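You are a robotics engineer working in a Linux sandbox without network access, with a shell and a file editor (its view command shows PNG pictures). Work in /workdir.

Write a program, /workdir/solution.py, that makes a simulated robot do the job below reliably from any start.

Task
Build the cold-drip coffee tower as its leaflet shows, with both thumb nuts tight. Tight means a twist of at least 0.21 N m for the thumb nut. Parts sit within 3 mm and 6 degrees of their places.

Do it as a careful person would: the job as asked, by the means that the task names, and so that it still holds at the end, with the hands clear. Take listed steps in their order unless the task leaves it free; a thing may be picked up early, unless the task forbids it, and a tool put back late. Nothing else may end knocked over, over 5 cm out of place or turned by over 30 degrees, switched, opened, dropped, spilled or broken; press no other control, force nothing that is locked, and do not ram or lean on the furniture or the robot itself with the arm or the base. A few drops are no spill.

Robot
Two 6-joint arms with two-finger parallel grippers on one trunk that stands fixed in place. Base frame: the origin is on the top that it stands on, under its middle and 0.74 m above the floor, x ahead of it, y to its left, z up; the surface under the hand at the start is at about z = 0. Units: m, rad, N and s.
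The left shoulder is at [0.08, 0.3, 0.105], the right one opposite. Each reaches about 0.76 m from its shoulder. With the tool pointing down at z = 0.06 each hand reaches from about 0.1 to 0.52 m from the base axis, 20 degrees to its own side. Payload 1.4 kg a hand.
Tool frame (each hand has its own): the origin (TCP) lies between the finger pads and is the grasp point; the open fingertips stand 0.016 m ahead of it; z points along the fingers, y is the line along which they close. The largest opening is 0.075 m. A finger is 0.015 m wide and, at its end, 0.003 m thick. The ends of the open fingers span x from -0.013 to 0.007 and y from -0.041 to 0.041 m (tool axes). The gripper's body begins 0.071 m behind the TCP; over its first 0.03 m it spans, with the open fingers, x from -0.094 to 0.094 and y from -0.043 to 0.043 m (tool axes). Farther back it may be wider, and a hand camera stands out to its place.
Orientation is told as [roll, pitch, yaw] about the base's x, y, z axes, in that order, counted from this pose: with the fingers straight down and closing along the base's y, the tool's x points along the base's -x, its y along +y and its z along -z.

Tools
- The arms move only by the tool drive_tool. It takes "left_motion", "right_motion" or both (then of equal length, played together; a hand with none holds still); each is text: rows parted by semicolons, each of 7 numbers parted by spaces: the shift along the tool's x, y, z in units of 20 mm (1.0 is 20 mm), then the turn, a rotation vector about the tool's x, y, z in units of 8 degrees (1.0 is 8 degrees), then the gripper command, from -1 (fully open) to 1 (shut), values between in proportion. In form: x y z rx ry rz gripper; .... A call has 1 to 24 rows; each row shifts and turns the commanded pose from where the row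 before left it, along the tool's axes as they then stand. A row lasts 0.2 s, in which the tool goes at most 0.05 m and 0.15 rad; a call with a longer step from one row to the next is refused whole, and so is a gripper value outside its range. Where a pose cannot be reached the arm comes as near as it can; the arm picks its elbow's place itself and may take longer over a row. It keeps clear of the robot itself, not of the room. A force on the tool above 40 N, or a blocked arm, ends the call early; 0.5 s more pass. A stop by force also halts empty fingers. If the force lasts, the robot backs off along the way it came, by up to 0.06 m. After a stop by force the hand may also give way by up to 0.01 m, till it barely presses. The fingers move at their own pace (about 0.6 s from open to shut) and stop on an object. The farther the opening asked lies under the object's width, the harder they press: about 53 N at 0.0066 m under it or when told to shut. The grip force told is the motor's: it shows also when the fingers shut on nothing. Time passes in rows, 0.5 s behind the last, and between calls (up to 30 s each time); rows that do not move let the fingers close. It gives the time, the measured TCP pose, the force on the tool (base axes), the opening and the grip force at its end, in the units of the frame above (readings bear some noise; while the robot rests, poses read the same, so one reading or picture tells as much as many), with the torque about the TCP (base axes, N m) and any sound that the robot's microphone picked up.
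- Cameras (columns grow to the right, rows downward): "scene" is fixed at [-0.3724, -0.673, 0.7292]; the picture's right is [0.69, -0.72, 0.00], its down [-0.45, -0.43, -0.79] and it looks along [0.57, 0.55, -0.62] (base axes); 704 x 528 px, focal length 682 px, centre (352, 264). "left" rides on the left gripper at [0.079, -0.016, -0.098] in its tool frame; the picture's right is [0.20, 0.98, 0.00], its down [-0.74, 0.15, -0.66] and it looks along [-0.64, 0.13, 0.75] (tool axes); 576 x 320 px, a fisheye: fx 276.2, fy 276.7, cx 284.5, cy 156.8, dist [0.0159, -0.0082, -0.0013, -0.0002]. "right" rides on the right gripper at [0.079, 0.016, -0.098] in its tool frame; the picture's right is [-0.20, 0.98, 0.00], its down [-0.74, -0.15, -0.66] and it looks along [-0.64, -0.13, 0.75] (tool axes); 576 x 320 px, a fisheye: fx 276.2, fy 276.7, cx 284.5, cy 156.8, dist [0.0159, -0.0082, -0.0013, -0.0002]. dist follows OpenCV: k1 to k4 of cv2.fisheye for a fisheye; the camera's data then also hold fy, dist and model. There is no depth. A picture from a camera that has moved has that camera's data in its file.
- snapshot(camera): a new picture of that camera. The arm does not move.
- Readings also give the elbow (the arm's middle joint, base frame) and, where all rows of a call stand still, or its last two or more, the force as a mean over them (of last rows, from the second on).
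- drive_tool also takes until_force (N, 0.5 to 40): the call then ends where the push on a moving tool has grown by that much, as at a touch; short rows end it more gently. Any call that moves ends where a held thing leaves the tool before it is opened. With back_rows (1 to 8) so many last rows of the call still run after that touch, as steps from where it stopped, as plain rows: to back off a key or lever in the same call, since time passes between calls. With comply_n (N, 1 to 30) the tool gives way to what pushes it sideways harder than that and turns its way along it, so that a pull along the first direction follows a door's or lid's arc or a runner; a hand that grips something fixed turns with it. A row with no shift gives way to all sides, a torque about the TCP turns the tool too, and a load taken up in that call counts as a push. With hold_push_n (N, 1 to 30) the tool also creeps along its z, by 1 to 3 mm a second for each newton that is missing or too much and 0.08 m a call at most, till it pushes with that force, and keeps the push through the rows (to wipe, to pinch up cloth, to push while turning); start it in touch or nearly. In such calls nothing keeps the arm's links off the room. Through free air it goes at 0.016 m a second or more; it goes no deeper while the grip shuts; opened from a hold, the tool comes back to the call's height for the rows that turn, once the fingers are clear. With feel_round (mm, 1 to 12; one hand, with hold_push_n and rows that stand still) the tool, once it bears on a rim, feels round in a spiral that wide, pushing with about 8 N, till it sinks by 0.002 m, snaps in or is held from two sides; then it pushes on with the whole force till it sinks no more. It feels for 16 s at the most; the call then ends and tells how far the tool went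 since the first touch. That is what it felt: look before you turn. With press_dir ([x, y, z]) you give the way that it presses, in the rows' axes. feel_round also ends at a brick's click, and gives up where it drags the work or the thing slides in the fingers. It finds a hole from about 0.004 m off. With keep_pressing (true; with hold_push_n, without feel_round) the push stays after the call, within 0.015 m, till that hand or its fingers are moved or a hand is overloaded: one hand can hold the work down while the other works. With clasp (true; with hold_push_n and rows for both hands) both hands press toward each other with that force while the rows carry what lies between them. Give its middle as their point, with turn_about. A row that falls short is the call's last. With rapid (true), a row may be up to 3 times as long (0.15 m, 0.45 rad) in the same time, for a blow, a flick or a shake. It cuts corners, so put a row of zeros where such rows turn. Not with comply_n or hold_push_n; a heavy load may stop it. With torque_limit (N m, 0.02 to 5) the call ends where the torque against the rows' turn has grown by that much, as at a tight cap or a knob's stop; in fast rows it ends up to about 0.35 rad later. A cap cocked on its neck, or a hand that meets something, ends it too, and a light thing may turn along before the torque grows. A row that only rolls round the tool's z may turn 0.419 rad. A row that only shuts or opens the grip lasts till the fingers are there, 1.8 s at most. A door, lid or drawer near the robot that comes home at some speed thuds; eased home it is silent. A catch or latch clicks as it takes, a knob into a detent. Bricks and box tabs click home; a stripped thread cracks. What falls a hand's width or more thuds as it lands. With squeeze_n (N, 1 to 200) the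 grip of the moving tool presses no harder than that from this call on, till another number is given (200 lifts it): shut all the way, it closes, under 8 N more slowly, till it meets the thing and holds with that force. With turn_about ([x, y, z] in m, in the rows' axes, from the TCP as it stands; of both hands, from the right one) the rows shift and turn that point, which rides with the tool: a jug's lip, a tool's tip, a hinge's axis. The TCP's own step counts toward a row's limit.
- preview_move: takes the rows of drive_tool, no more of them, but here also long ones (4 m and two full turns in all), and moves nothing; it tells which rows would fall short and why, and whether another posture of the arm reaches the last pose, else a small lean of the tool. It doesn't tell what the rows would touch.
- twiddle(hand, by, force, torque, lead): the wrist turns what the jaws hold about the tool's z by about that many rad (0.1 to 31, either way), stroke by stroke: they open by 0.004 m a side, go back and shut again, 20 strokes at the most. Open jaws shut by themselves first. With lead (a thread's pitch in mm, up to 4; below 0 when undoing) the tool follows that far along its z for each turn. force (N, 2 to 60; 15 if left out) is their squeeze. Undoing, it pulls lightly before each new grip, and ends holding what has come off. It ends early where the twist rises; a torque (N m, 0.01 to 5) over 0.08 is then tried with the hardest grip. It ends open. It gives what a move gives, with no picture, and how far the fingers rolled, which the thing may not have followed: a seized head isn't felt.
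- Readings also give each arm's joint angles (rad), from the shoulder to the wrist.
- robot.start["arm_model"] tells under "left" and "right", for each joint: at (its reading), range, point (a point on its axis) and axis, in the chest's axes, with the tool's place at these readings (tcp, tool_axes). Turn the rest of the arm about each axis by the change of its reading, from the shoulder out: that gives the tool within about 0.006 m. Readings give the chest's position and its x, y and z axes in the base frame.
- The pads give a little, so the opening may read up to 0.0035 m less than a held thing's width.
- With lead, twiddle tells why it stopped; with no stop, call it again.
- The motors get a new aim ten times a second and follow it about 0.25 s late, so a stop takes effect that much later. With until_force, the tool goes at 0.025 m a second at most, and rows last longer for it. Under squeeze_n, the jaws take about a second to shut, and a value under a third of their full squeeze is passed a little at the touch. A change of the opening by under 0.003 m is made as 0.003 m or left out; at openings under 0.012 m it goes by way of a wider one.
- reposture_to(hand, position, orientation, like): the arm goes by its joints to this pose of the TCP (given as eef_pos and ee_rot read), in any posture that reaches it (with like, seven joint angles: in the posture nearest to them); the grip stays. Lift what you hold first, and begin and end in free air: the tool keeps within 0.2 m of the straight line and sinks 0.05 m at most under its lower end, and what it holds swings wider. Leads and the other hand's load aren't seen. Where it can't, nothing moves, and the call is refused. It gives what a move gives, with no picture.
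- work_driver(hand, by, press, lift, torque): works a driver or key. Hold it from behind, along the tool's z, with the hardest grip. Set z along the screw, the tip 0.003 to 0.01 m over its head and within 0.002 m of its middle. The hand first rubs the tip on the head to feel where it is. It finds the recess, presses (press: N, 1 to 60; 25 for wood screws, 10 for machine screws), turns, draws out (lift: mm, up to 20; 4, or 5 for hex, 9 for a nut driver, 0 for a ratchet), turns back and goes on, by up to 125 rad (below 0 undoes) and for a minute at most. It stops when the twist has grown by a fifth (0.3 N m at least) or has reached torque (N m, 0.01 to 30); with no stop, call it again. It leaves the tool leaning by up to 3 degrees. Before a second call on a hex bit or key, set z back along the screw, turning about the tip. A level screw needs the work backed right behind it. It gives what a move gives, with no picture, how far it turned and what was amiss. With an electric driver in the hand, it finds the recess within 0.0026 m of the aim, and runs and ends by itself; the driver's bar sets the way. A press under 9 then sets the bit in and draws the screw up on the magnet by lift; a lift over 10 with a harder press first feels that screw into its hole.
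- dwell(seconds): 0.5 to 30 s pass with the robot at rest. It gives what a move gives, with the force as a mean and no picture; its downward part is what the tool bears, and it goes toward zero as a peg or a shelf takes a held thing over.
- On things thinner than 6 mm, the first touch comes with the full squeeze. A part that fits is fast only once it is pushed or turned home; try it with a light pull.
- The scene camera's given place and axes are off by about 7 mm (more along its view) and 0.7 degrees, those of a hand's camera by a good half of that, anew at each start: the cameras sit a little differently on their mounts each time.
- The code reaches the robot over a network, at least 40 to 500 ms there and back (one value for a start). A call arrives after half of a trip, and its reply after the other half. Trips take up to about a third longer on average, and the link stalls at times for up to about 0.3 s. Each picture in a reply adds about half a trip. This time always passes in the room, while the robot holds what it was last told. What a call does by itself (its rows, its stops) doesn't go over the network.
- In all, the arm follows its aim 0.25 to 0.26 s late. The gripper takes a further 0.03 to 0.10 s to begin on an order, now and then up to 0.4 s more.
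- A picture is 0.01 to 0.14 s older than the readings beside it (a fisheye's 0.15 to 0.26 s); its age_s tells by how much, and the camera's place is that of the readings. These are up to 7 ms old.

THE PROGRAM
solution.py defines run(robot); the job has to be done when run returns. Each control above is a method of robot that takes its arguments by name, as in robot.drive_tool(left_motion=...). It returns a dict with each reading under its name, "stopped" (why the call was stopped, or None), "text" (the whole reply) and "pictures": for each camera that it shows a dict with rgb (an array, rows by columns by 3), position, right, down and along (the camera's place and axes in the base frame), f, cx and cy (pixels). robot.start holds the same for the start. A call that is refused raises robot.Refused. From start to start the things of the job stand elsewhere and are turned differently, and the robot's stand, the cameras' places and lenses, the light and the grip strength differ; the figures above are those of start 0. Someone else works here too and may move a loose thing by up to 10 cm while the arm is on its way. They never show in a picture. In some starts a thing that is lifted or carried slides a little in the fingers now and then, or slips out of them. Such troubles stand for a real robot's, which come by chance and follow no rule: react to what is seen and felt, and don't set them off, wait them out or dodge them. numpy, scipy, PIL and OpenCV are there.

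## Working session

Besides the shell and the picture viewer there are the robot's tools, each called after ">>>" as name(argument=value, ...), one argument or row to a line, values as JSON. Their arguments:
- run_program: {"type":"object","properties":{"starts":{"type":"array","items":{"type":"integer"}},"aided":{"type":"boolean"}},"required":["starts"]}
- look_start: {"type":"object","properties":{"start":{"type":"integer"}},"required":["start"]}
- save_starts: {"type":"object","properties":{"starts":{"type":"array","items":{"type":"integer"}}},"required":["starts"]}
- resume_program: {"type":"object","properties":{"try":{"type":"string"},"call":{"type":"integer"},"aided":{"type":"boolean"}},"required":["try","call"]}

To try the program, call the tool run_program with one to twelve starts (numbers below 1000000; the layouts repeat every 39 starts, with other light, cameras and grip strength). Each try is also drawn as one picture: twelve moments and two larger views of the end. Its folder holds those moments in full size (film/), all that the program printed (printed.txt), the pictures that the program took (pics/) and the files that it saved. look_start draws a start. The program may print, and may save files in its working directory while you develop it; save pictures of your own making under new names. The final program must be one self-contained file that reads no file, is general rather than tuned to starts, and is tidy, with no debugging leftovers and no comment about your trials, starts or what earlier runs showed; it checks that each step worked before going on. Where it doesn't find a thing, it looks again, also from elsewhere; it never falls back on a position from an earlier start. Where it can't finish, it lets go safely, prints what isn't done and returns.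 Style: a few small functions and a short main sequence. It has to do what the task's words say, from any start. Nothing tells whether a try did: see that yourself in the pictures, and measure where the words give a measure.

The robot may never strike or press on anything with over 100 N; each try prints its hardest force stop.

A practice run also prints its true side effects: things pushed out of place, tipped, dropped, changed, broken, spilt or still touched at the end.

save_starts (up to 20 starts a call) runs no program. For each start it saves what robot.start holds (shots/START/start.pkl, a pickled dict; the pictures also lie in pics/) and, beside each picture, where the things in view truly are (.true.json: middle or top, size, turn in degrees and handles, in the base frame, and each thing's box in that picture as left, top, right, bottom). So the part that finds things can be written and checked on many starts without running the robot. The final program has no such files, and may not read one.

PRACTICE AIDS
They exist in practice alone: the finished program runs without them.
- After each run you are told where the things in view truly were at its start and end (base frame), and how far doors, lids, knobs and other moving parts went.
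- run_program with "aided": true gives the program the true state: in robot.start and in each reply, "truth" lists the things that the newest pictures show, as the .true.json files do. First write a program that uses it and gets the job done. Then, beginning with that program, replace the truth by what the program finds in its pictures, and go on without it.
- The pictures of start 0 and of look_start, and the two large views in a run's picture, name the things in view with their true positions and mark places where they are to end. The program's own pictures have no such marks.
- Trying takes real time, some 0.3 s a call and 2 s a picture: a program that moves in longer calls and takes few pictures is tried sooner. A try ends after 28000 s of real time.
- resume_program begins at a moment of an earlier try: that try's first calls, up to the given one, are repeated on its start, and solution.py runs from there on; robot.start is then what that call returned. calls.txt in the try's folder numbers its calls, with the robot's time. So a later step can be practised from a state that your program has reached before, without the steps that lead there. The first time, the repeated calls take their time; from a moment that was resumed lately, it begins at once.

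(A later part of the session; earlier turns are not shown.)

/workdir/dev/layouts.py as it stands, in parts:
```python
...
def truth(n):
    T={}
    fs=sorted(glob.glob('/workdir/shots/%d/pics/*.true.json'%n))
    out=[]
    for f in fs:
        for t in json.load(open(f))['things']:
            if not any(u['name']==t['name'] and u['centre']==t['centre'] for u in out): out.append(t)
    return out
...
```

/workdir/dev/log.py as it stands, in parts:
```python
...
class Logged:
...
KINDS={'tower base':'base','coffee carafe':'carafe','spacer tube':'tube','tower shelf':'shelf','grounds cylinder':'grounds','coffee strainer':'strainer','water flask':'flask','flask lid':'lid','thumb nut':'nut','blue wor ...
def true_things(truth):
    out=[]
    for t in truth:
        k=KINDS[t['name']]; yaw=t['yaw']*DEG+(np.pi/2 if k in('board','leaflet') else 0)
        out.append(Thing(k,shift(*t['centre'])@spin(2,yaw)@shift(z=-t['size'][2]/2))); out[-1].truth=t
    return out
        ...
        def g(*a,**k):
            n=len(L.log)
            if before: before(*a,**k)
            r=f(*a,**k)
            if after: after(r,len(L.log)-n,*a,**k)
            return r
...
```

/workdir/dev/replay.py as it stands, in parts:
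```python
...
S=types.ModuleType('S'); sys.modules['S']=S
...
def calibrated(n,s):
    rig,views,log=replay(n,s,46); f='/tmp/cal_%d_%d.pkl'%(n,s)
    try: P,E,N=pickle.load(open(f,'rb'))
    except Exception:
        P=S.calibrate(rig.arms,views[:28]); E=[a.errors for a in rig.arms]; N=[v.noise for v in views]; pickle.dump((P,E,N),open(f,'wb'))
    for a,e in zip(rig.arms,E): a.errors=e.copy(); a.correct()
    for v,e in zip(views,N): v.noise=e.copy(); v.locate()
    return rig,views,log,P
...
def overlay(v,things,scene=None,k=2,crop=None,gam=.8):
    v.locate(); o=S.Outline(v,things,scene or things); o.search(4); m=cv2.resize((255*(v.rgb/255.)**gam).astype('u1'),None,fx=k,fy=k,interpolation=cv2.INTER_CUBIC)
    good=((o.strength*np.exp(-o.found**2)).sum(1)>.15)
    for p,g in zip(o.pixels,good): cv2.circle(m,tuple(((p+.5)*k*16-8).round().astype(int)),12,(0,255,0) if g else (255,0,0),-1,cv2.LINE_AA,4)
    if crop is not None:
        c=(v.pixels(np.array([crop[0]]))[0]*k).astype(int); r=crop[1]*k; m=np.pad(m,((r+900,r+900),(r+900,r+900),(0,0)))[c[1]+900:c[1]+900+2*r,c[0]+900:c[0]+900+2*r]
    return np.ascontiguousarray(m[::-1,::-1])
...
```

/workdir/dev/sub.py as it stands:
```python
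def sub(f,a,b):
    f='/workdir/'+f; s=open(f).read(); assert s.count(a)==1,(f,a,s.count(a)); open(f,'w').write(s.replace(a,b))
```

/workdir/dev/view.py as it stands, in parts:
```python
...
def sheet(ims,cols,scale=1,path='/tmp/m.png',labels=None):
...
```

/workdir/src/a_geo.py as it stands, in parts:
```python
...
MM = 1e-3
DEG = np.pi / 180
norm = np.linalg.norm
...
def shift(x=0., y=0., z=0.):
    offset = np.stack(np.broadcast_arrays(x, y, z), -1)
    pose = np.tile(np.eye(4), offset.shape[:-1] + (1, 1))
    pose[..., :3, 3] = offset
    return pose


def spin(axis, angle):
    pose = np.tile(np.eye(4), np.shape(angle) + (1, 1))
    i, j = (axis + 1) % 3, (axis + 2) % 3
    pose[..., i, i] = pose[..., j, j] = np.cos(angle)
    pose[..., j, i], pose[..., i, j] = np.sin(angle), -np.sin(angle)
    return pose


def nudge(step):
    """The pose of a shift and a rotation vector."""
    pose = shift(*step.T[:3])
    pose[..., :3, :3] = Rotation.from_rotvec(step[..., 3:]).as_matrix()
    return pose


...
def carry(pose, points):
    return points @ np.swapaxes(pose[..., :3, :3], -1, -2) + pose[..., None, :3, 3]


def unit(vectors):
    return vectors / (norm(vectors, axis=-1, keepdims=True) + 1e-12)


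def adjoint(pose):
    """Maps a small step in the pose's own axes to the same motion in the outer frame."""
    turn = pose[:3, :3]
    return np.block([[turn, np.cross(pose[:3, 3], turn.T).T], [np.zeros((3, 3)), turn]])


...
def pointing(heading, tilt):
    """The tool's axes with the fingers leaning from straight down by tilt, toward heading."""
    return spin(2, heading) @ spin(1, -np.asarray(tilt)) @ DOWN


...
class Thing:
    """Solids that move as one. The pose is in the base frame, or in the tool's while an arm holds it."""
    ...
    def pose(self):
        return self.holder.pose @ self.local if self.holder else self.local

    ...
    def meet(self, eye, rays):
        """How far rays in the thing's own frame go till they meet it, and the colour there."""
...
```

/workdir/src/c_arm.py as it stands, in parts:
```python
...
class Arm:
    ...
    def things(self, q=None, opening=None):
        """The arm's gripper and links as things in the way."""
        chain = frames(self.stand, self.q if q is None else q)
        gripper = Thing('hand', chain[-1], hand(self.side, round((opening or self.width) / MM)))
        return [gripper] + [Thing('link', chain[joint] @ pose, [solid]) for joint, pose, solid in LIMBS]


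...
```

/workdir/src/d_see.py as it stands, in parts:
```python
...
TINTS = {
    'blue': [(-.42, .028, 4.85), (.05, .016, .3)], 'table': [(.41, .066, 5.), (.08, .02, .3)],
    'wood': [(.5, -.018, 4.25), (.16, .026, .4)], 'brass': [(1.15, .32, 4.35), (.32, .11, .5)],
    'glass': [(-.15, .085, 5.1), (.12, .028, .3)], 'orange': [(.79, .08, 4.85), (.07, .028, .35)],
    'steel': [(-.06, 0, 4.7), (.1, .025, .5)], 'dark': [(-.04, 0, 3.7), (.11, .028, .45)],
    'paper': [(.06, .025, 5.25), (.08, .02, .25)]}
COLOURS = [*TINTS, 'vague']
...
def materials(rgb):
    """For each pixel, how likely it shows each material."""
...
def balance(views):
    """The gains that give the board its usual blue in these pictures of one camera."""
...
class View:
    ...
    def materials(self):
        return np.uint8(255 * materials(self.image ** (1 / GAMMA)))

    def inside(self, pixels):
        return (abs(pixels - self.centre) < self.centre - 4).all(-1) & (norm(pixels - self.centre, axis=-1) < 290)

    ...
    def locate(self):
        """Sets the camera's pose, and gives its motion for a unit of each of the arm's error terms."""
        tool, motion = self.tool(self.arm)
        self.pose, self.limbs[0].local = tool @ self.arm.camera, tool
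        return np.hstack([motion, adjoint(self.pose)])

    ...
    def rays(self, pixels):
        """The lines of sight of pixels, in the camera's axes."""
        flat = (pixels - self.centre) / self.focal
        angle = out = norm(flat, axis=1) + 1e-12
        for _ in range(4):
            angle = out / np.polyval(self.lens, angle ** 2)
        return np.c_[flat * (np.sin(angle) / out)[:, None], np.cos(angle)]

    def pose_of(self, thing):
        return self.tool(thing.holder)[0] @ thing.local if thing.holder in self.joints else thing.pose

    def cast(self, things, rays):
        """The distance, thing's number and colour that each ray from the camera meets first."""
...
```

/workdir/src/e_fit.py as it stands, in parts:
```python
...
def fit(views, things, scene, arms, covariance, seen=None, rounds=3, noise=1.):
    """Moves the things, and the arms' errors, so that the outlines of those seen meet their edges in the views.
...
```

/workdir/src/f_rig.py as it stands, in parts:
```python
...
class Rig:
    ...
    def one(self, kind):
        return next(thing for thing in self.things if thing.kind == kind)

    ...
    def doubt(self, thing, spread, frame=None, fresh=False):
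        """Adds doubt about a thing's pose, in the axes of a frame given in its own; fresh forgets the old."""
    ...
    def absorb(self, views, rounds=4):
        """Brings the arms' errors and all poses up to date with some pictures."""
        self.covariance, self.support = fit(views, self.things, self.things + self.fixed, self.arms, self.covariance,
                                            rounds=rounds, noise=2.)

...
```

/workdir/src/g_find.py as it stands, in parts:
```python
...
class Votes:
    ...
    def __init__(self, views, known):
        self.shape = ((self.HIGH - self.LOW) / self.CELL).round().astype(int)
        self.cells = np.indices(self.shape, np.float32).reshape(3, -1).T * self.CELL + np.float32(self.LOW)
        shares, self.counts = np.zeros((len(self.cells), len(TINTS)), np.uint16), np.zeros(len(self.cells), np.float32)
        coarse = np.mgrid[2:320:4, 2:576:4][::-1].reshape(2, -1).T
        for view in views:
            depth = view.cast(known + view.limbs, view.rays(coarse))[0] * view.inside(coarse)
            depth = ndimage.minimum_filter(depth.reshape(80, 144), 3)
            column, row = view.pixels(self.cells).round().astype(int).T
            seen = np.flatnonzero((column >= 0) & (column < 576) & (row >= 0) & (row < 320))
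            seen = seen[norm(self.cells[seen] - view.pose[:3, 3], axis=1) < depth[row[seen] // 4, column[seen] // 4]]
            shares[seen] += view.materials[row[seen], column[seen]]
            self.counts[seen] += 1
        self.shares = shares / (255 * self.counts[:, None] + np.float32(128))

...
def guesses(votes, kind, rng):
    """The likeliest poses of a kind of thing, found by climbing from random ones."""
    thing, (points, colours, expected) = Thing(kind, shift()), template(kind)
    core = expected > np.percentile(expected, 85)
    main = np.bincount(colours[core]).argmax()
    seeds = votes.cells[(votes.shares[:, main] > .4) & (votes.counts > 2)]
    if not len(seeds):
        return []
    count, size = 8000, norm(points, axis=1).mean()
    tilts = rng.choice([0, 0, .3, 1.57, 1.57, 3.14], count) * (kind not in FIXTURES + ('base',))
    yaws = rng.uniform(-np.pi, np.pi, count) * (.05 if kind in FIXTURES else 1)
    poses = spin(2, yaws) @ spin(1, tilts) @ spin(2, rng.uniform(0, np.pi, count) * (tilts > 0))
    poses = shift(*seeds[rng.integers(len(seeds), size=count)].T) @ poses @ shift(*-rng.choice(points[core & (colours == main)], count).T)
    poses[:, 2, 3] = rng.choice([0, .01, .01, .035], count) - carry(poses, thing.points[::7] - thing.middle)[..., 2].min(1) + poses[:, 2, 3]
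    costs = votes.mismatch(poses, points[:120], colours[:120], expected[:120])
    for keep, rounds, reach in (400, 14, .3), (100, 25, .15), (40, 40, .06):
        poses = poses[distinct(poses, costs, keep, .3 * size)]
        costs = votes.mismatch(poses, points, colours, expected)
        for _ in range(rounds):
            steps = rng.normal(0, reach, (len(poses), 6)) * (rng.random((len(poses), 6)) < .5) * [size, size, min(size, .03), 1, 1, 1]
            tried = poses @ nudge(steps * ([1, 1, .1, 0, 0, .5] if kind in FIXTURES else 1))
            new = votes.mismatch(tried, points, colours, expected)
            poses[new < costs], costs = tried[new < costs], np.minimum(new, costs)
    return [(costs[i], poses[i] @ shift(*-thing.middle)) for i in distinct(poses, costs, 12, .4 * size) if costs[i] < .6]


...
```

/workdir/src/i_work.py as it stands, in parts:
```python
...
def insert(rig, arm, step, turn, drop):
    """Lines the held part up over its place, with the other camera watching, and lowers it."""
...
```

```bash
cd /workdir; python3 - <<'E'
import sys; sys.path.insert(0,'dev')
from sub import sub
sub('src/g_find.py','view.cast(known + view.limbs, view.rays(coarse))[0] * view.inside(coarse)','np.where(view.inside(coarse), view.cast(known + view.limbs, view.rays(coarse))[0], 0)')
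sub('src/g_find.py','expected > np.percentile','expected >= np.percentile')
E
python3 dev/dettest.py 8:2 8:9
```

```text
votes 12.783402919769287
board    1.9 1.0 0.14 0.00 1115 0 | 0.15 0.01 970 0 | 0.15 0.00 1344 0 | 0.15 0.00 1069 0 | 0.17 0.01 934 0 | 0.21 0.52 6 0 | 0.23 0.00 1026 0 | 0.36 0.01 884 0 | 0.41 0.43 223 0
leaflet  0.7 1.2 0.10 0.15 401 0 | 0.11 0.19 48 0 | 0.12 0.19 147 0 | 0.13 0.19 208 0 | 0.13 0.18 314 0 | 0.14 0.00 1031 0 | 0.14 0.00 974 0 | 0.14 0.01 1301 0 | 0.14 0.02 1176 0
base     0.7 6.0 0.11 0.63 7 0 | 0.13 0.16 33 18 | 0.13 0.15 24 14 | 0.14 0.27 20 11 | 0.14 0.09 159 80 | 0.15 0.15 54 34 | 0.15 0.12 63 38 | 0.15 0.09 100 70 | 0.17 0.09 134 67
votes 9.986672639846802
shelf    0.9 4.0 0.10 0.80 8 178 | 0.11 0.72 8 178 | 0.11 0.72 8 2 | 0.13 0.72 8 2 | 0.16 0.18 239 37 | 0.16 0.80 8 1 | 0.16 0.67 9 2 | 0.17 0.10 250 93 | 0.17 0.20 202 59
carafe   0.9 3.5 0.12 0.26 237 168 | 0.12 0.21 238 5 | 0.13 0.22 238 143 | 0.13 0.34 238 88 | 0.14 0.21 233 14 | 0.14 0.18 236 17 | 0.14 0.18 237 31 | 0.14 0.31 131 26 | 0.14 0.37 133 159
flask    0.8 3.4 0.06 0.30 6 73 | 0.06 0.27 10 58 | 0.06 0.33 14 -68 | 0.07 0.29 4 48 | 0.07 0.31 2 -57 | 0.08 0.33 342 66 | 0.08 0.24 18 74 | 0.09 0.29 12 40 | 0.09 0.29 14 -75
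grounds  0.8 2.8 0.04 0.62 8 5 | 0.04 0.56 17 169 | 0.06 0.36 10 43 | 0.07 0.64 10 2 | 0.07 0.31 343 6 | 0.07 0.45 12 156 | 0.08 0.58 8 6 | 0.08 0.39 346 116 | 0.08 0.32 345 174
strainer 0.8 2.2 0.15 0.29 644 45 | 0.15 0.16 646 14 | 0.15 0.30 641 52 | 0.15 0.21 645 166 | 0.16 0.28 756 152 | 0.16 0.29 755 24 | 0.16 0.28 642 150 | 0.16 0.18 762 163 | 0.17 0.32 637 34
lid      0.8 2.5 0.16 0.61 5 1 | 0.22 0.60 5 4 | 0.29 0.35 5 65 | 0.29 0.20 570 92 | 0.30 0.69 4 176 | 0.30 0.16 633 57 | 0.31 0.34 8 108 | 0.31 0.14 567 119 | 0.31 0.17 629 61
tube     0.7 1.9 0.17 0.21 174 18 | 0.17 0.20 175 160 | 0.18 0.23 169 22 | 0.18 0.23 614 20 | 0.18 0.27 1021 98 | 0.18 0.21 619 163 | 0.18 0.24 1054 73 | 0.18 0.28 1038 76 | 0.18 0.17 595 45
nut      0.9 2.8 0.20 0.71 10 159 | 0.20 0.71 7 41 | 0.21 0.69 11 125 | 0.21 0.68 10 125 | 0.21 0.74 7 2 | 0.22 0.68 10 111 | 0.23 0.50 10 84 | 0.24 0.67 9 52 | 0.25 0.69 7 63
votes 10.364757061004639
board    1.7 1.5 0.14 0.01 1007 0 | 0.15 0.03 1215 0 | 0.15 0.01 1072 0 | 0.15 0.01 1051 0 | 0.15 0.01 1270 0 | 0.21 0.60 10 0 | 0.27 0.02 1083 0 | 0.38 0.35 234 0 | 0.39 0.39 111 0
leaflet  0.8 1.0 0.09 0.20 98 0 | 0.10 0.17 168 0 | 0.10 0.22 211 0 | 0.11 0.19 337 0 | 0.13 0.16 480 0 | 0.14 0.00 1373 0 | 0.14 0.00 1325 0 | 0.14 0.00 1400 0 | 0.14 0.05 1480 0
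base     0.6 7.7 0.09 0.67 10 1 | 0.12 0.21 41 27 | 0.12 0.66 10 1 | 0.13 0.12 69 30 | 0.15 0.17 85 28 | 0.15 0.12 94 48 | 0.16 0.12 130 81 | 0.16 0.05 87 98 | 0.17 0.17 79 46
votes 10.129837989807129
shelf    1.0 4.3 0.11 0.73 9 166 | 0.11 0.67 7 1 | 0.12 0.68 7 164 | 0.13 0.81 10 0 | 0.16 0.30 253 78 | 0.16 0.14 236 120 | 0.16 0.30 264 61 | 0.17 0.14 280 103 | 0.17 0.24 225 57
carafe   0.8 3.5 0.13 0.44 422 178 | 0.13 0.36 423 1 | 0.13 0.25 137 26 | 0.14 0.42 135 154 | 0.14 0.31 130 37 | 0.14 0.29 45 42 | 0.14 0.22 122 43 | 0.15 0.48 132 154 | 0.16 0.22 58 15
flask    0.8 3.6 0.08 0.34 314 150 | 0.08 0.34 323 31 | 0.09 0.55 7 1 | 0.10 0.50 25 179 | 0.10 0.32 297 148 | 0.11 0.33 306 55 | 0.11 0.35 308 24 | 0.12 0.55 8 1 | 0.12 0.31 459 16
grounds  0.8 3.1 0.05 0.62 24 172 | 0.05 0.40 297 170 | 0.05 0.43 298 2 | 0.05 0.65 12 5 | 0.06 0.43 300 2 | 0.06 0.41 298 160 | 0.06 0.58 19 171 | 0.07 0.38 19 43 | 0.07 0.65 14 3
strainer 0.8 2.6 0.17 0.19 376 165 | 0.17 0.24 374 18 | 0.18 0.23 371 50 | 0.18 0.30 368 133 | 0.18 0.27 376 137 | 0.18 0.21 374 63 | 0.18 0.26 373 154 | 0.19 0.29 366 32 | 0.19 0.25 366 56
lid      0.8 3.2 0.16 0.70 13 0 | 0.19 0.69 13 2 | 0.21 0.59 9 142 | 0.23 0.62 9 158 | 0.31 0.11 191 71 | 0.33 0.29 12 69 | 0.33 0.48 147 154 | 0.33 0.06 352 33 | 0.33 0.07 360 56
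tube     0.7 2.0 0.16 0.24 338 19 | 0.16 0.14 280 36 | 0.16 0.22 344 19 | 0.17 0.22 333 17 | 0.17 0.22 334 162 | 0.17 0.22 335 166 | 0.17 0.18 300 42 | 0.17 0.26 302 143 | 0.17 0.17 286 122
nut      0.6 2.7 0.13 0.66 8 12 | 0.13 0.67 12 168 | 0.14 0.63 9 19 | 0.15 0.59 11 147 | 0.15 0.64 10 72 | 0.15 0.63 11 107 | 0.16 0.62 13 125 | 0.17 0.59 12 115 | 0.17 0.57 12 93
```

```bash
cd /workdir; cat > src/g_find.py <<'E'


# ---------------------------------------------------------------- finding things

FIXTURES = ('board', 'leaflet')
# How a loose thing may rest: the tilts of its axis, and whether that tilt is free to change.
ATTITUDES = [([0], 0), ([.2, .4, .8], 1), ([np.pi / 2], 0), ([np.pi], 0)]


class Votes:
    """For each cell of the space over the table, the share of the views that show each material there."""
    LOW, HIGH = np.array([0, -.7, -.016]), np.array([.68, .76, .104])

    def __init__(self, views, known, cell):
        self.cell, self.shape = cell, ((self.HIGH - self.LOW) / cell).round().astype(int)
        self.cells = np.indices(self.shape).reshape(3, -1).T * cell + self.LOW
        shares, self.counts = np.zeros((len(self.cells), len(TINTS)), np.uint16), np.zeros(len(self.cells), np.float32)
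        coarse = np.mgrid[2:320:4, 2:576:4][::-1].reshape(2, -1).T
        for view in views:
            depth = np.where(view.inside(coarse), view.cast(known + view.limbs, view.rays(coarse))[0], 0)
            depth = ndimage.minimum_filter(depth.reshape(80, 144), 3)
            column, row = view.pixels(self.cells).round().astype(int).T
            seen = np.flatnonzero((column >= 0) & (column < 576) & (row >= 0) & (row < 320))
            seen = seen[norm(self.cells[seen] - view.pose[:3, 3], axis=1) < depth[row[seen] // 4, column[seen] // 4]]
            shares[seen] += view.materials[row[seen], column[seen]]
            self.counts[seen] += 1
        self.shares = shares / (255 * self.counts[:, None] + np.float32(128))

    def mismatch(self, poses, points, colours, expected):
        """How little the votes around each pose follow those that a thing would get: 0 fully, 1 not at all."""
        cells = np.clip(((carry(poses, points) - self.LOW) / self.cell + .5).astype(int), 0, self.shape - 1)
        shares = self.shares[np.ravel_multi_index(np.moveaxis(cells, -1, 0), self.shape), colours]
        pattern = (expected - expected.mean()) / expected.std()
        return 1 - shares @ pattern / len(pattern) / np.hypot(shares.std(-1), .1)


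@lru_cache(None)
def template(kind):
    """Points in and around a thing, counted from its middle, each with a colour and the votes that it would get."""
    thing, rng = Thing(kind, shift()), np.random.default_rng(0)
    points = thing.points[rng.integers(len(thing.points), size=9000)]
    points = points + rng.normal(0, {'board': (.06, .06, .004), 'leaflet': .04, 'base': .02}.get(kind, .012), points.shape)
    points = points[(points[:, 2] > -.012) & (points[:, 2] < .09)]
    shares = np.zeros((len(points), len(COLOURS) + 1))
    for heading, tilt in zip(np.arange(24) * 2.4, np.linspace(.3, 1.1, 24)):
        for_each = pointing(np.sin(heading) if kind == 'leaflet' else heading, tilt)[:3, 2]
        eye = thing.middle - for_each * (3 if kind == 'board' else .4)
        shares[np.arange(len(points)), thing.meet(eye, unit(points - eye))[1]] += 1 / 24
    weights = shares[:, :len(TINTS)].mean(0)
    colours = rng.choice(len(TINTS), len(points), p=unit(weights ** .35 * (weights > .08 * weights.max())) ** 2)
    expected = shares[np.arange(len(points)), colours]
    chosen = np.argsort(-rng.random(len(points)) * (.3 + abs(expected - .4)))[:500]
    return points[chosen] - thing.middle, colours[chosen], expected[chosen]


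def distinct(poses, costs, count, gap):
    """The numbers of the cheapest poses that differ from each other in place or in the way they point."""
    marks, order, chosen = np.c_[poses[:, :3, 3] / gap, poses[:, :3, 2] * 2], np.argsort(costs), []
    while len(order) and len(chosen) < count:
        chosen.append(order[0])
        order = order[norm(marks[order] - marks[order[0]], axis=1) > 1]
    return chosen


def guesses(votes, kind, tilts, free, rng):
    """The likeliest poses of a kind of thing in one attitude, found by climbing from random ones."""
    thing, (points, colours, expected) = Thing(kind, shift()), template(kind)
    count, size, main = 6000, norm(points, axis=1).mean(), np.bincount(colours, expected).argmax()
    seeds = votes.cells[(votes.shares[:, main] > .35) & (votes.counts > 1)]
    if not len(seeds):
        return []
    yaws, rolls = rng.uniform(-np.pi, np.pi, (2, count)) * (.02 if kind in FIXTURES else 1)
    poses = shift(*seeds[rng.integers(len(seeds), size=count)].T) @ spin(2, yaws) @ spin(1, rng.choice(tilts, count)) @ spin(2, rolls)
    poses = poses @ shift(*-rng.choice(points[(colours == main) & (expected > .6)], count).T)
    lowest = carry(poses, thing.points[::1 + len(thing.points) // 80] - thing.middle)[..., 2].min(1)
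    poses[:, 2, 3] += rng.choice([0] if kind in FIXTURES else [0, .01, .01, .035], count) - lowest
    costs = votes.mismatch(poses, points[:200], colours[:200], expected[:200])
    for keep, rounds, reach in (200, 14, .3), (50, 25, .15), (20, 40, .06):
        poses = poses[distinct(poses, costs, keep, .3 * size)]
        costs = votes.mismatch(poses, points, colours, expected)
        for _ in range(rounds):
            steps = rng.normal(0, reach, (len(poses), 6)) * (rng.random((len(poses), 6)) < .5)
            tried = nudge(steps * ([size, size, 0, 0, 0, .3] if kind in FIXTURES else [size, size, .02, free, free, 1]))
            tried[:, :3, :3], tried[:, :3, 3] = tried[:, :3, :3] @ poses[:, :3, :3], tried[:, :3, 3] + poses[:, :3, 3]
            new = votes.mismatch(tried, points, colours, expected)
            poses[new < costs], costs = tried[new < costs], np.minimum(new, costs)
    return [(costs[i], poses[i] @ shift(*-thing.middle)) for i in distinct(poses, costs, 8, .5 * size)]


def showing(views, thing):
    """The nearest views that have a thing in the picture."""
    views = [view for view in views if view.inside(view.pixels(carry(view.pose_of(thing), thing.points[::9]))).mean() > .3]
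    return sorted(views, key=lambda view: norm(view.pose[:3, 3] - thing.centre))[:10]


def explained(views, thing, scene):
    """By how much area, on average over the views, a thing makes the pictures look more as they do."""
    gains = [0]
    for view in views:
        spots = view.pixels(carry(view.pose_of(thing), thing.points))
        low, high = np.maximum(spots.min(0), 0).astype(int), np.minimum(spots.max(0) + 1, [576, 320]).astype(int)
        stride = 1 + int(np.prod(np.maximum(high - low, 0)) ** .5 / 50)
        pixels = np.mgrid[low[0]:high[0]:stride, low[1]:high[1]:stride].reshape(2, -1).T
        rays = view.rays(pixels)
        (reach, _, colour), (behind, _, usual) = view.cast([thing], rays), view.cast(scene + view.limbs, rays)
        shown = (reach < behind + .002) & view.inside(pixels)
        likely = np.c_[view.materials[pixels[shown, 1], pixels[shown, 0]] / 255, np.full(shown.sum(), .2)]
        rows = np.arange(len(likely))
        gains.append((likely[rows, colour[shown]] - likely[rows, usual[shown]]) @ (reach[shown] * stride / view.focal[0]) ** 2)
    return sum(gains) / max(len(views), 1)


def settle(views, thing, scene, spread):
    """Fits a thing alone to some views; gives the part of its edges that was found."""
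    root = adjoint(shift(*thing.middle)) * np.multiply(spread, [MM] * 3 + [DEG] * 3)
    count, support = fit(views, [thing], scene, [], root @ root.T, rounds=4, noise=2.)[1][thing] if views else (0, 0)
    return support * count / (count + 20)
E
cat > dev/dettest.py <<'E'
import sys; sys.path.insert(0,'/workdir/dev')
from replay import *
def prep(n,s):
    rig,V,log,P=calibrated(n,s); V=V[:28]; rig.covariance=4*P
    for a in rig.arms: a.gains=S.balance([v for v in V if v.arm is a])
    S.L=types.SimpleNamespace(truth=log[0][2]['truth']); return rig,V
if __name__=='__main__':
  for a in sys.argv[1:]:
    rig,V=prep(*map(int,a.split(':')))
    for kinds,cell in ((('board',),.008),(('leaflet','base'),.008),(('shelf','carafe','flask','grounds','strainer','lid','tube','nut'),.004)):
        t0=time.time(); votes=S.Votes(V,rig.things[1:]+rig.fixed[1:],cell); print('votes %.0f'%(time.time()-t0))
        for k in kinds:
            out=[]; t0=time.time(); T=[u for u in S.L.truth if S.KINDS[u['name']]==k]
            G=[(c,p,j) for j,att in enumerate(S.ATTITUDES[:1 if k in S.FIXTURES else 2 if k=='base' else 4]) for c,p in S.guesses(votes,k,*att,rig.rng)]; G.sort(key=lambda g:g[0]); t1=time.time()
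            for c,p,j in G:
                if c>G[0][0]+.25: break
                t=S.Thing(k,p); vs=S.showing(V,t); sc=rig.things+rig.fixed; sup=S.settle(vs,t,sc,(3,3,3,5,5,5) if k not in S.FIXTURES else (8,8,1,.1,.1,1));  u=min(T,key=lambda u:S.norm(t.centre-u['centre']))
                out.append((j,c,sup,S.explained(vs,t,sc)*1e6,S.norm(t.centre-u['centre'])*1e3,np.degrees(np.arccos(t.pose[2,2]))-u['tilt'],t))
            out.sort(key=lambda o:-o[2]*o[3])
            print('%-8s %.0f %.0f n%d'%(k,t1-t0,time.time()-t1,len(out)),' | '.join('%d %.2f %.2f %d e%d t%d'%o[:6] for o in out[:6]))
            if k in ('board','leaflet','base') and out:
                t=out[0][-1]
                if k=='board':
                    t.local=S.shift(*t.local[:2,3])@S.spin(2,np.arctan2(t.local[1,0],t.local[0,0])); rig.doubt(t,(10,10,.1,.01,.01,1)); rig.absorb(V,6); [v.locate() for v in V]; print(t.centre-T[0]['centre'],rig.support[t])
                else: rig.doubt(t,[1]*6)
E
python3 dev/dettest.py 8:2 > /tmp/a.txt & python3 dev/dettest.py 8:9; wait; cat /tmp/a.txt
```

```text
votes 4
board    0 2 n8 0 0.87 0.61 91730 e10 t0 | 0 0.93 0.29 56689 e239 t0 | 0 0.92 0.33 34721 e255 t0 | 0 0.93 0.26 10523 e519 t0 | 0 0.92 0.04 51686 e126 t0 | 0 0.94 0.03 38926 e404 t0
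[0.0035 0.005  0.    ] (np.int64(2778), np.float64(0.6175368071340278))
votes 5
leaflet  1 2 n8 0 0.79 0.21 54303 e180 t0 | 0 0.81 0.21 52211 e164 t0 | 0 0.79 0.11 13147 e1094 t0 | 0 0.75 0.09 11725 e1186 t0 | 0 0.73 0.08 8464 e1159 t0 | 0 0.79 0.09 7392 e1081 t0
base     1 7 n9 0 0.53 0.67 11883 e5 t0 | 1 0.56 0.67 11859 e5 t0 | 1 0.62 0.67 11842 e5 t0 | 1 0.70 0.20 8173 e37 t17 | 1 0.60 0.18 8678 e39 t27 | 1 0.69 0.23 6343 e55 t29
votes 17
shelf    3 13 n32 3 0.77 0.68 3226 e4 t165 | 1 0.73 0.21 1897 e232 t21 | 2 0.74 0.15 -107 e92 t89 | 0 0.65 0.30 -83 e279 t14 | 2 0.73 0.08 -316 e232 t95 | 2 0.69 0.09 -307 e233 t85
carafe   2 12 n32 3 0.20 0.48 1902 e25 t174 | 3 0.26 0.53 1471 e135 t162 | 3 0.14 0.47 1579 e422 t179 | 1 0.19 0.39 1861 e423 t1 | 0 0.15 0.39 1850 e423 t1 | 1 0.15 0.37 1787 e423 t2
flask    2 11 n32 0 0.79 0.37 1771 e428 t9 | 1 0.74 0.21 996 e426 t74 | 0 0.81 0.16 978 e454 t9 | 0 0.79 0.26 594 e439 t2 | 0 0.81 0.16 867 e446 t10 | 1 0.75 0.21 593 e419 t51
grounds  2 10 n32 0 0.66 0.48 1804 e149 t10 | 3 0.69 0.34 1104 e299 t173 | 3 0.68 0.31 713 e26 t174 | 3 0.65 0.33 645 e27 t175 | 0 0.65 0.20 877 e167 t9 | 0 0.64 0.19 783 e174 t1
strainer 2 9 n32 0 0.75 0.51 677 e9 t3 | 3 0.74 0.27 969 e362 t171 | 2 0.71 0.34 765 e378 t91 | 2 0.68 0.25 1022 e369 t86 | 2 0.67 0.26 969 e371 t90 | 1 0.69 0.29 856 e638 t37
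lid      3 9 n30 1 0.20 0.69 1678 e6 t1 | 0 0.23 0.68 1681 e7 t1 | 3 0.41 0.78 1439 e11 t177 | 3 0.28 0.78 1426 e10 t176 | 3 0.40 0.75 1394 e9 t174 | 3 0.44 0.23 1506 e273 t178
tube     2 8 n32 3 0.53 0.62 267 e19 t177 | 2 0.53 0.22 709 e338 t88 | 3 0.48 0.24 626 e305 t176 | 2 0.60 0.20 744 e325 t89 | 0 0.49 0.25 600 e305 t2 | 2 0.58 0.19 721 e330 t91
nut      2 10 n29 0 0.29 0.66 317 e4 t2 | 0 0.21 0.66 317 e5 t2 | 3 0.21 0.66 314 e6 t175 | 3 0.33 0.66 313 e7 t176 | 3 0.40 0.65 315 e6 t176 | 1 0.20 0.65 308 e5 t31
votes 4
board    0 4 n8 0 0.86 0.59 91590 e6 t0 | 0 0.91 0.42 53224 e197 t0 | 0 0.90 0.26 52674 e133 t0 | 0 0.92 0.37 32963 e373 t0 | 0 0.93 0.03 35376 e131 t0 | 0 0.93 0.02 18677 e312 t0
[-0.0031  0.0009  0.    ] (np.int64(2761), np.float64(0.5541095116833437))
votes 4
leaflet  0 1 n8 0 0.83 0.20 42293 e73 t0 | 0 0.77 0.18 44254 e54 t0 | 0 0.74 0.15 49150 e237 t0 | 0 0.82 0.15 23006 e57 t0 | 0 0.80 0.16 20193 e129 t0 | 0 0.73 0.01 -6482 e836 t0
base     1 8 n9 1 0.65 0.64 12360 e4 t0 | 0 0.51 0.64 12377 e4 t0 | 1 0.63 0.63 11928 e4 t0 | 1 0.71 0.24 7014 e35 t16 | 1 0.71 0.13 6228 e64 t35 | 1 0.67 0.10 6518 e57 t21
votes 16
shelf    2 14 n32 2 0.69 0.33 1522 e29 t111 | 2 0.71 0.26 898 e47 t78 | 0 0.72 0.15 -84 e222 t10 | 3 0.79 0.02 -1209 e312 t179 | 0 0.67 0.39 -61 e230 t8 | 1 0.71 0.37 -66 e254 t24
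carafe   3 13 n29 3 0.29 0.54 2158 e135 t166 | 0 0.29 0.46 2104 e5 t2 | 2 0.22 0.36 2069 e237 t89 | 2 0.17 0.33 2067 e237 t89 | 3 0.25 0.33 1661 e139 t178 | 2 0.15 0.26 2023 e237 t92
flask    2 13 n32 0 0.80 0.44 1922 e233 t-86 | 3 0.72 0.42 2003 e233 t86 | 1 0.73 0.25 1758 e239 t-30 | 2 0.68 0.26 903 e229 t0 | 0 0.77 0.18 265 e344 t-88 | 0 0.78 0.17 206 e353 t-82
grounds  2 11 n32 0 0.64 0.43 2127 e133 t6 | 3 0.65 0.46 1966 e134 t172 | 3 0.66 0.34 1061 e36 t173 | 3 0.68 0.29 948 e25 t177 | 0 0.61 0.22 558 e41 t2 | 1 0.58 0.18 665 e37 t29
strainer 2 6 n32 1 0.67 0.22 1456 e571 t105 | 1 0.69 0.21 1359 e574 t75 | 2 0.65 0.21 1293 e577 t90 | 2 0.69 0.21 1289 e563 t89 | 1 0.66 0.30 897 e634 t43 | 1 0.69 0.29 904 e634 t40
lid      2 11 n32 3 0.36 0.71 1121 e9 t178 | 3 0.38 0.71 1130 e10 t178 | 0 0.32 0.62 1293 e1 t2 | 3 0.44 0.70 1137 e11 t178 | 3 0.30 0.70 1109 e8 t178 | 2 0.33 0.31 673 e5 t101
tube     2 8 n32 2 0.55 0.24 719 e188 t90 | 3 0.53 0.78 219 e1 t179 | 2 0.56 0.21 717 e185 t87 | 2 0.56 0.19 682 e194 t93 | 3 0.47 0.20 615 e166 t176 | 0 0.51 0.19 629 e167 t5
nut      2 8 n32 0 0.28 0.75 384 e3 t1 | 3 0.28 0.75 381 e5 t178 | 3 0.32 0.74 382 e4 t177 | 0 0.33 0.74 385 e3 t2 | 0 0.32 0.74 383 e3 t0 | 3 0.33 0.74 380 e6 t178
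```

```bash
cd /workdir; python3 - <<'E'
import sys; sys.path.insert(0,'dev')
from sub import sub
sub('src/g_find.py','chosen = np.argsort(-rng.random(len(points)) * (.3 + abs(expected - .4)))[:500]','chosen = rng.choice(len(points), 500, replace=False, p=unit(.3 + abs(expected - .4)) ** 2)')
E
python3 dev/dettest.py 8:2 > /tmp/a.txt & python3 dev/dettest.py 8:9; wait; cat /tmp/a.txt
```

```text
votes 6
board    0 2 n3 0 0.41 0.61 91728 e10 t0 | 0 0.60 0.33 35699 e233 t0 | 0 0.63 0.30 22979 e410 t0
[0.0035 0.005  0.    ] (np.int64(2778), np.float64(0.617546463937332))
votes 2
leaflet  0 1 n5 0 0.41 0.21 57342 e27 t0 | 0 0.39 0.20 42154 e130 t0 | 0 0.45 0.19 25798 e265 t0 | 0 0.54 0.12 12306 e396 t0 | 0 0.38 0.09 -3167 e574 t0
base     1 7 n9 1 0.20 0.68 11875 e5 t0 | 1 0.28 0.68 11850 e5 t0 | 0 0.18 0.67 11887 e5 t0 | 1 0.18 0.67 11886 e5 t0 | 1 0.33 0.17 8057 e41 t16 | 1 0.31 0.17 8355 e52 t31
votes 15
shelf    2 4 n14 0 0.13 0.81 3327 e5 t0 | 3 0.14 0.81 3332 e5 t179 | 1 0.24 0.81 3310 e5 t0 | 1 0.12 0.78 3295 e5 t6 | 3 0.15 0.68 3218 e4 t165 | 1 0.32 0.69 3128 e5 t21
carafe   1 9 n32 3 0.22 0.55 1890 e22 t178 | 3 0.23 0.56 1511 e135 t162 | 3 0.26 0.48 1727 e18 t176 | 0 0.25 0.49 1622 e7 t1 | 3 0.27 0.48 1560 e136 t168 | 3 0.12 0.47 1572 e422 t179
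flask    1 10 n29 1 0.19 0.55 1719 e5 t0 | 1 0.32 0.54 1750 e4 t0 | 0 0.21 0.54 1718 e5 t0 | 0 0.30 0.54 1717 e5 t0 | 0 0.33 0.53 1755 e435 t4 | 0 0.32 0.54 1695 e5 t0
grounds  2 10 n32 0 0.22 0.66 1708 e7 t3 | 0 0.16 0.65 1713 e6 t2 | 1 0.13 0.65 1705 e6 t4 | 1 0.18 0.64 1676 e6 t3 | 0 0.23 0.62 1639 e7 t1 | 3 0.16 0.63 1523 e13 t175
strainer 2 8 n32 0 0.31 0.59 795 e6 t1 | 3 0.32 0.50 728 e7 t178 | 0 0.33 0.30 976 e360 t9 | 3 0.31 0.29 954 e361 t171 | 2 0.36 0.39 665 e7 t93 | 2 0.35 0.35 706 e637 t87
lid      2 10 n32 0 0.14 0.69 1677 e7 t1 | 1 0.14 0.68 1680 e6 t1 | 0 0.26 0.68 1670 e7 t1 | 1 0.24 0.68 1651 e7 t6 | 3 0.23 0.78 1433 e11 t177 | 3 0.32 0.77 1420 e10 t176
tube     2 10 n32 3 0.28 0.71 399 e6 t179 | 1 0.30 0.70 400 e6 t0 | 0 0.29 0.70 398 e6 t0 | 0 0.32 0.69 364 e6 t0 | 3 0.28 0.72 335 e6 t179 | 0 0.28 0.71 337 e6 t0
nut      2 11 n32 1 0.11 0.67 312 e4 t11 | 3 0.11 0.66 314 e6 t175 | 0 0.11 0.65 316 e5 t2 | 1 0.12 0.63 317 e5 t18 | 1 0.14 0.61 307 e8 t128 | 1 0.13 0.59 314 e4 t49
votes 5
board    0 1 n3 0 0.42 0.59 91562 e6 t0 | 0 0.63 0.40 40872 e252 t0 | 0 0.66 0.36 31507 e379 t0
[-0.0031  0.0009  0.    ] (np.int64(2761), np.float64(0.5544962013294576))
votes 3
leaflet  1 1 n4 0 0.37 0.57 48765 e4 t0 | 0 0.53 0.16 53371 e97 t0 | 0 0.61 0.19 24798 e166 t0 | 0 0.52 0.16 25533 e131 t0
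base     1 3 n4 1 0.21 0.64 12369 e4 t0 | 0 0.17 0.64 12368 e4 t0 | 1 0.21 0.63 11935 e4 t0 | 1 0.38 0.09 4199 e76 t38
votes 16
shelf    2 5 n14 3 0.12 0.81 3152 e6 t178 | 0 0.12 0.81 3152 e6 t1 | 1 0.12 0.81 3149 e6 t0 | 1 0.14 0.75 3265 e7 t2 | 0 0.29 0.81 2950 e6 t0 | 1 0.19 0.73 3271 e6 t2
carafe   1 8 n31 3 0.22 0.57 2266 e19 t176 | 1 0.21 0.48 2334 e5 t1 | 0 0.20 0.48 2335 e5 t1 | 0 0.30 0.46 2308 e5 t2 | 3 0.16 0.43 2172 e236 t173 | 3 0.19 0.42 1820 e142 t178
flask    2 9 n27 2 0.31 0.64 2764 e2 t0 | 0 0.42 0.56 2308 e235 t-85 | 3 0.38 0.43 2075 e234 t86 | 1 0.37 0.41 2142 e236 t-78 | 1 0.34 0.32 2504 e17 t-38 | 1 0.38 0.36 2121 e231 t-75
grounds  2 6 n25 0 0.12 0.63 2508 e5 t3 | 1 0.11 0.63 2497 e5 t4 | 0 0.19 0.62 2475 e7 t2 | 3 0.14 0.56 2233 e11 t173 | 3 0.21 0.55 2231 e7 t172 | 1 0.14 0.50 2299 e5 t17
strainer 2 9 n32 1 0.30 0.25 1071 e642 t27 | 3 0.29 0.24 988 e641 t176 | 2 0.36 0.23 1001 e639 t88 | 2 0.37 0.27 827 e645 t90 | 3 0.30 0.24 770 e642 t175 | 1 0.25 0.25 761 e645 t33
lid      3 13 n30 0 0.14 0.63 1298 e1 t0 | 3 0.24 0.71 1127 e9 t178 | 1 0.15 0.61 1299 e1 t2 | 1 0.21 0.61 1268 e2 t8 | 3 0.37 0.21 1261 e588 t177 | 3 0.32 0.20 1187 e608 t178
tube     3 9 n30 3 0.24 0.76 234 e1 t179 | 0 0.27 0.74 236 e2 t0 | 0 0.25 0.75 231 e1 t0 | 3 0.19 0.78 221 e1 t179 | 3 0.20 0.78 217 e2 t179 | 1 0.19 0.77 219 e1 t0
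nut      2 10 n32 0 0.16 0.75 384 e3 t1 | 0 0.22 0.74 385 e3 t1 | 3 0.17 0.75 381 e5 t178 | 0 0.26 0.73 382 e4 t0 | 1 0.15 0.73 381 e3 t12 | 0 0.29 0.72 380 e4 t0
```

```bash
cd /workdir; cat > /tmp/v.py <<'E'
import sys; sys.path.insert(0,'/workdir/dev')
from dettest import *
import collections
ims=[]
for n,s in ((8,2),(8,9),(8,22),(11,12),(11,0),(11,35)):
    rig,V=prep(n,s)
    for t in S.true_things(S.L.truth):
        if t.kind=='board': t.local[2,3]=0
        rig.doubt(t,(2,2,.2,.1,.1,2) if t.truth['tilt']<1 else (3,3,3,8,8,8))
    rig.absorb(V,5); [v.locate() for v in V]; C=collections.defaultdict(list); px=np.mgrid[2:576:3,2:320:3].reshape(2,-1).T
    for v in V:
        sc=rig.things+v.limbs; r,o,c=v.cast(sc,v.rays(px))
        for i,t in enumerate(rig.things):
            if t.truth['tilt']<1:
                for k in np.unique(c[o==i]): m=px[(o==i)&(c==k)]; C[t.kind,S.COLOURS[k]].append(v.materials[m[:,1],m[:,0]])
    print(s,'; '.join('%s/%s '%k+' '.join('%s%d'%(S.COLOURS[j][:2],x/2.55) for j,x in enumerate(np.vstack(v).mean(0)) if x>20) for k,v in C.items() if k[1]!='vague' and k[0] not in('board','shelf')))
    for k in ('strainer','carafe'):
        t=rig.one(k); vs=S.showing(V,t)
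        for v in vs[0:6:2]: ims.append(overlay(v,[t],rig.things,k=2,crop=(t.centre,50)))
sheet(ims,6)
E
python3 /tmp/v.py
```

```text
2 leaflet/paper st12 pa75; carafe/glass gl67 pa22; carafe/orange ta65 or13 pa11; grounds/glass gl91; strainer/steel st47 da25 pa14; base/brass ta15 br40 or15; tube/dark bl12 st31 da51; lid/wood wo74 st11; nut/brass ta13 br53; base/wood wo86; lid/brass br61 or13
9 carafe/glass gl62 pa27; carafe/orange ta58 or25; leaflet/paper st8 pa77; base/wood wo88; base/brass ta12 br48 or13; grounds/glass gl92; strainer/steel st55 da27; lid/wood wo74 st11; lid/brass br60 or13; flask/glass ta10 gl75 pa7; tube/dark bl10 st30 da54; nut/brass ta8 br65
22 leaflet/paper pa81; grounds/glass gl93; strainer/steel st55 da26 pa9; flask/glass gl85; lid/wood wo72 st11; lid/brass br68 or12; nut/brass ta16 br51 or7; tube/dark bl13 st35 da46
12 leaflet/paper wo7 pa77; base/brass ta11 br47 or13; carafe/glass gl63 pa23; carafe/orange ta51 or34; grounds/glass gl91; strainer/steel st47 da25 pa13; tube/dark bl10 st30 da52; flask/glass gl93; lid/wood wo77 st9; lid/brass br69; nut/brass ta11 br59; base/wood wo85
0 leaflet/paper st9 pa76; base/brass ta16 br37 or17; carafe/glass gl65 pa23; carafe/orange ta63 or16 pa10; strainer/steel st41 da37 pa12; base/wood wo85; tube/dark bl10 st35 da49; flask/glass gl83 pa11; lid/wood wo71 st12; lid/brass ta11 br57 or15; nut/brass ta14 br58 or8; grounds/glass gl87
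35 leaflet/paper pa79; flask/glass gl90; carafe/glass gl75 pa13; carafe/orange ta51 or23 pa7; grounds/glass gl91; strainer/steel st50 da27; base/wood wo84; base/brass ta11 br47 or13; tube/dark bl12 st23 da57; lid/wood wo67 or10; lid/brass br72 or9; nut/brass ta12 br59
```

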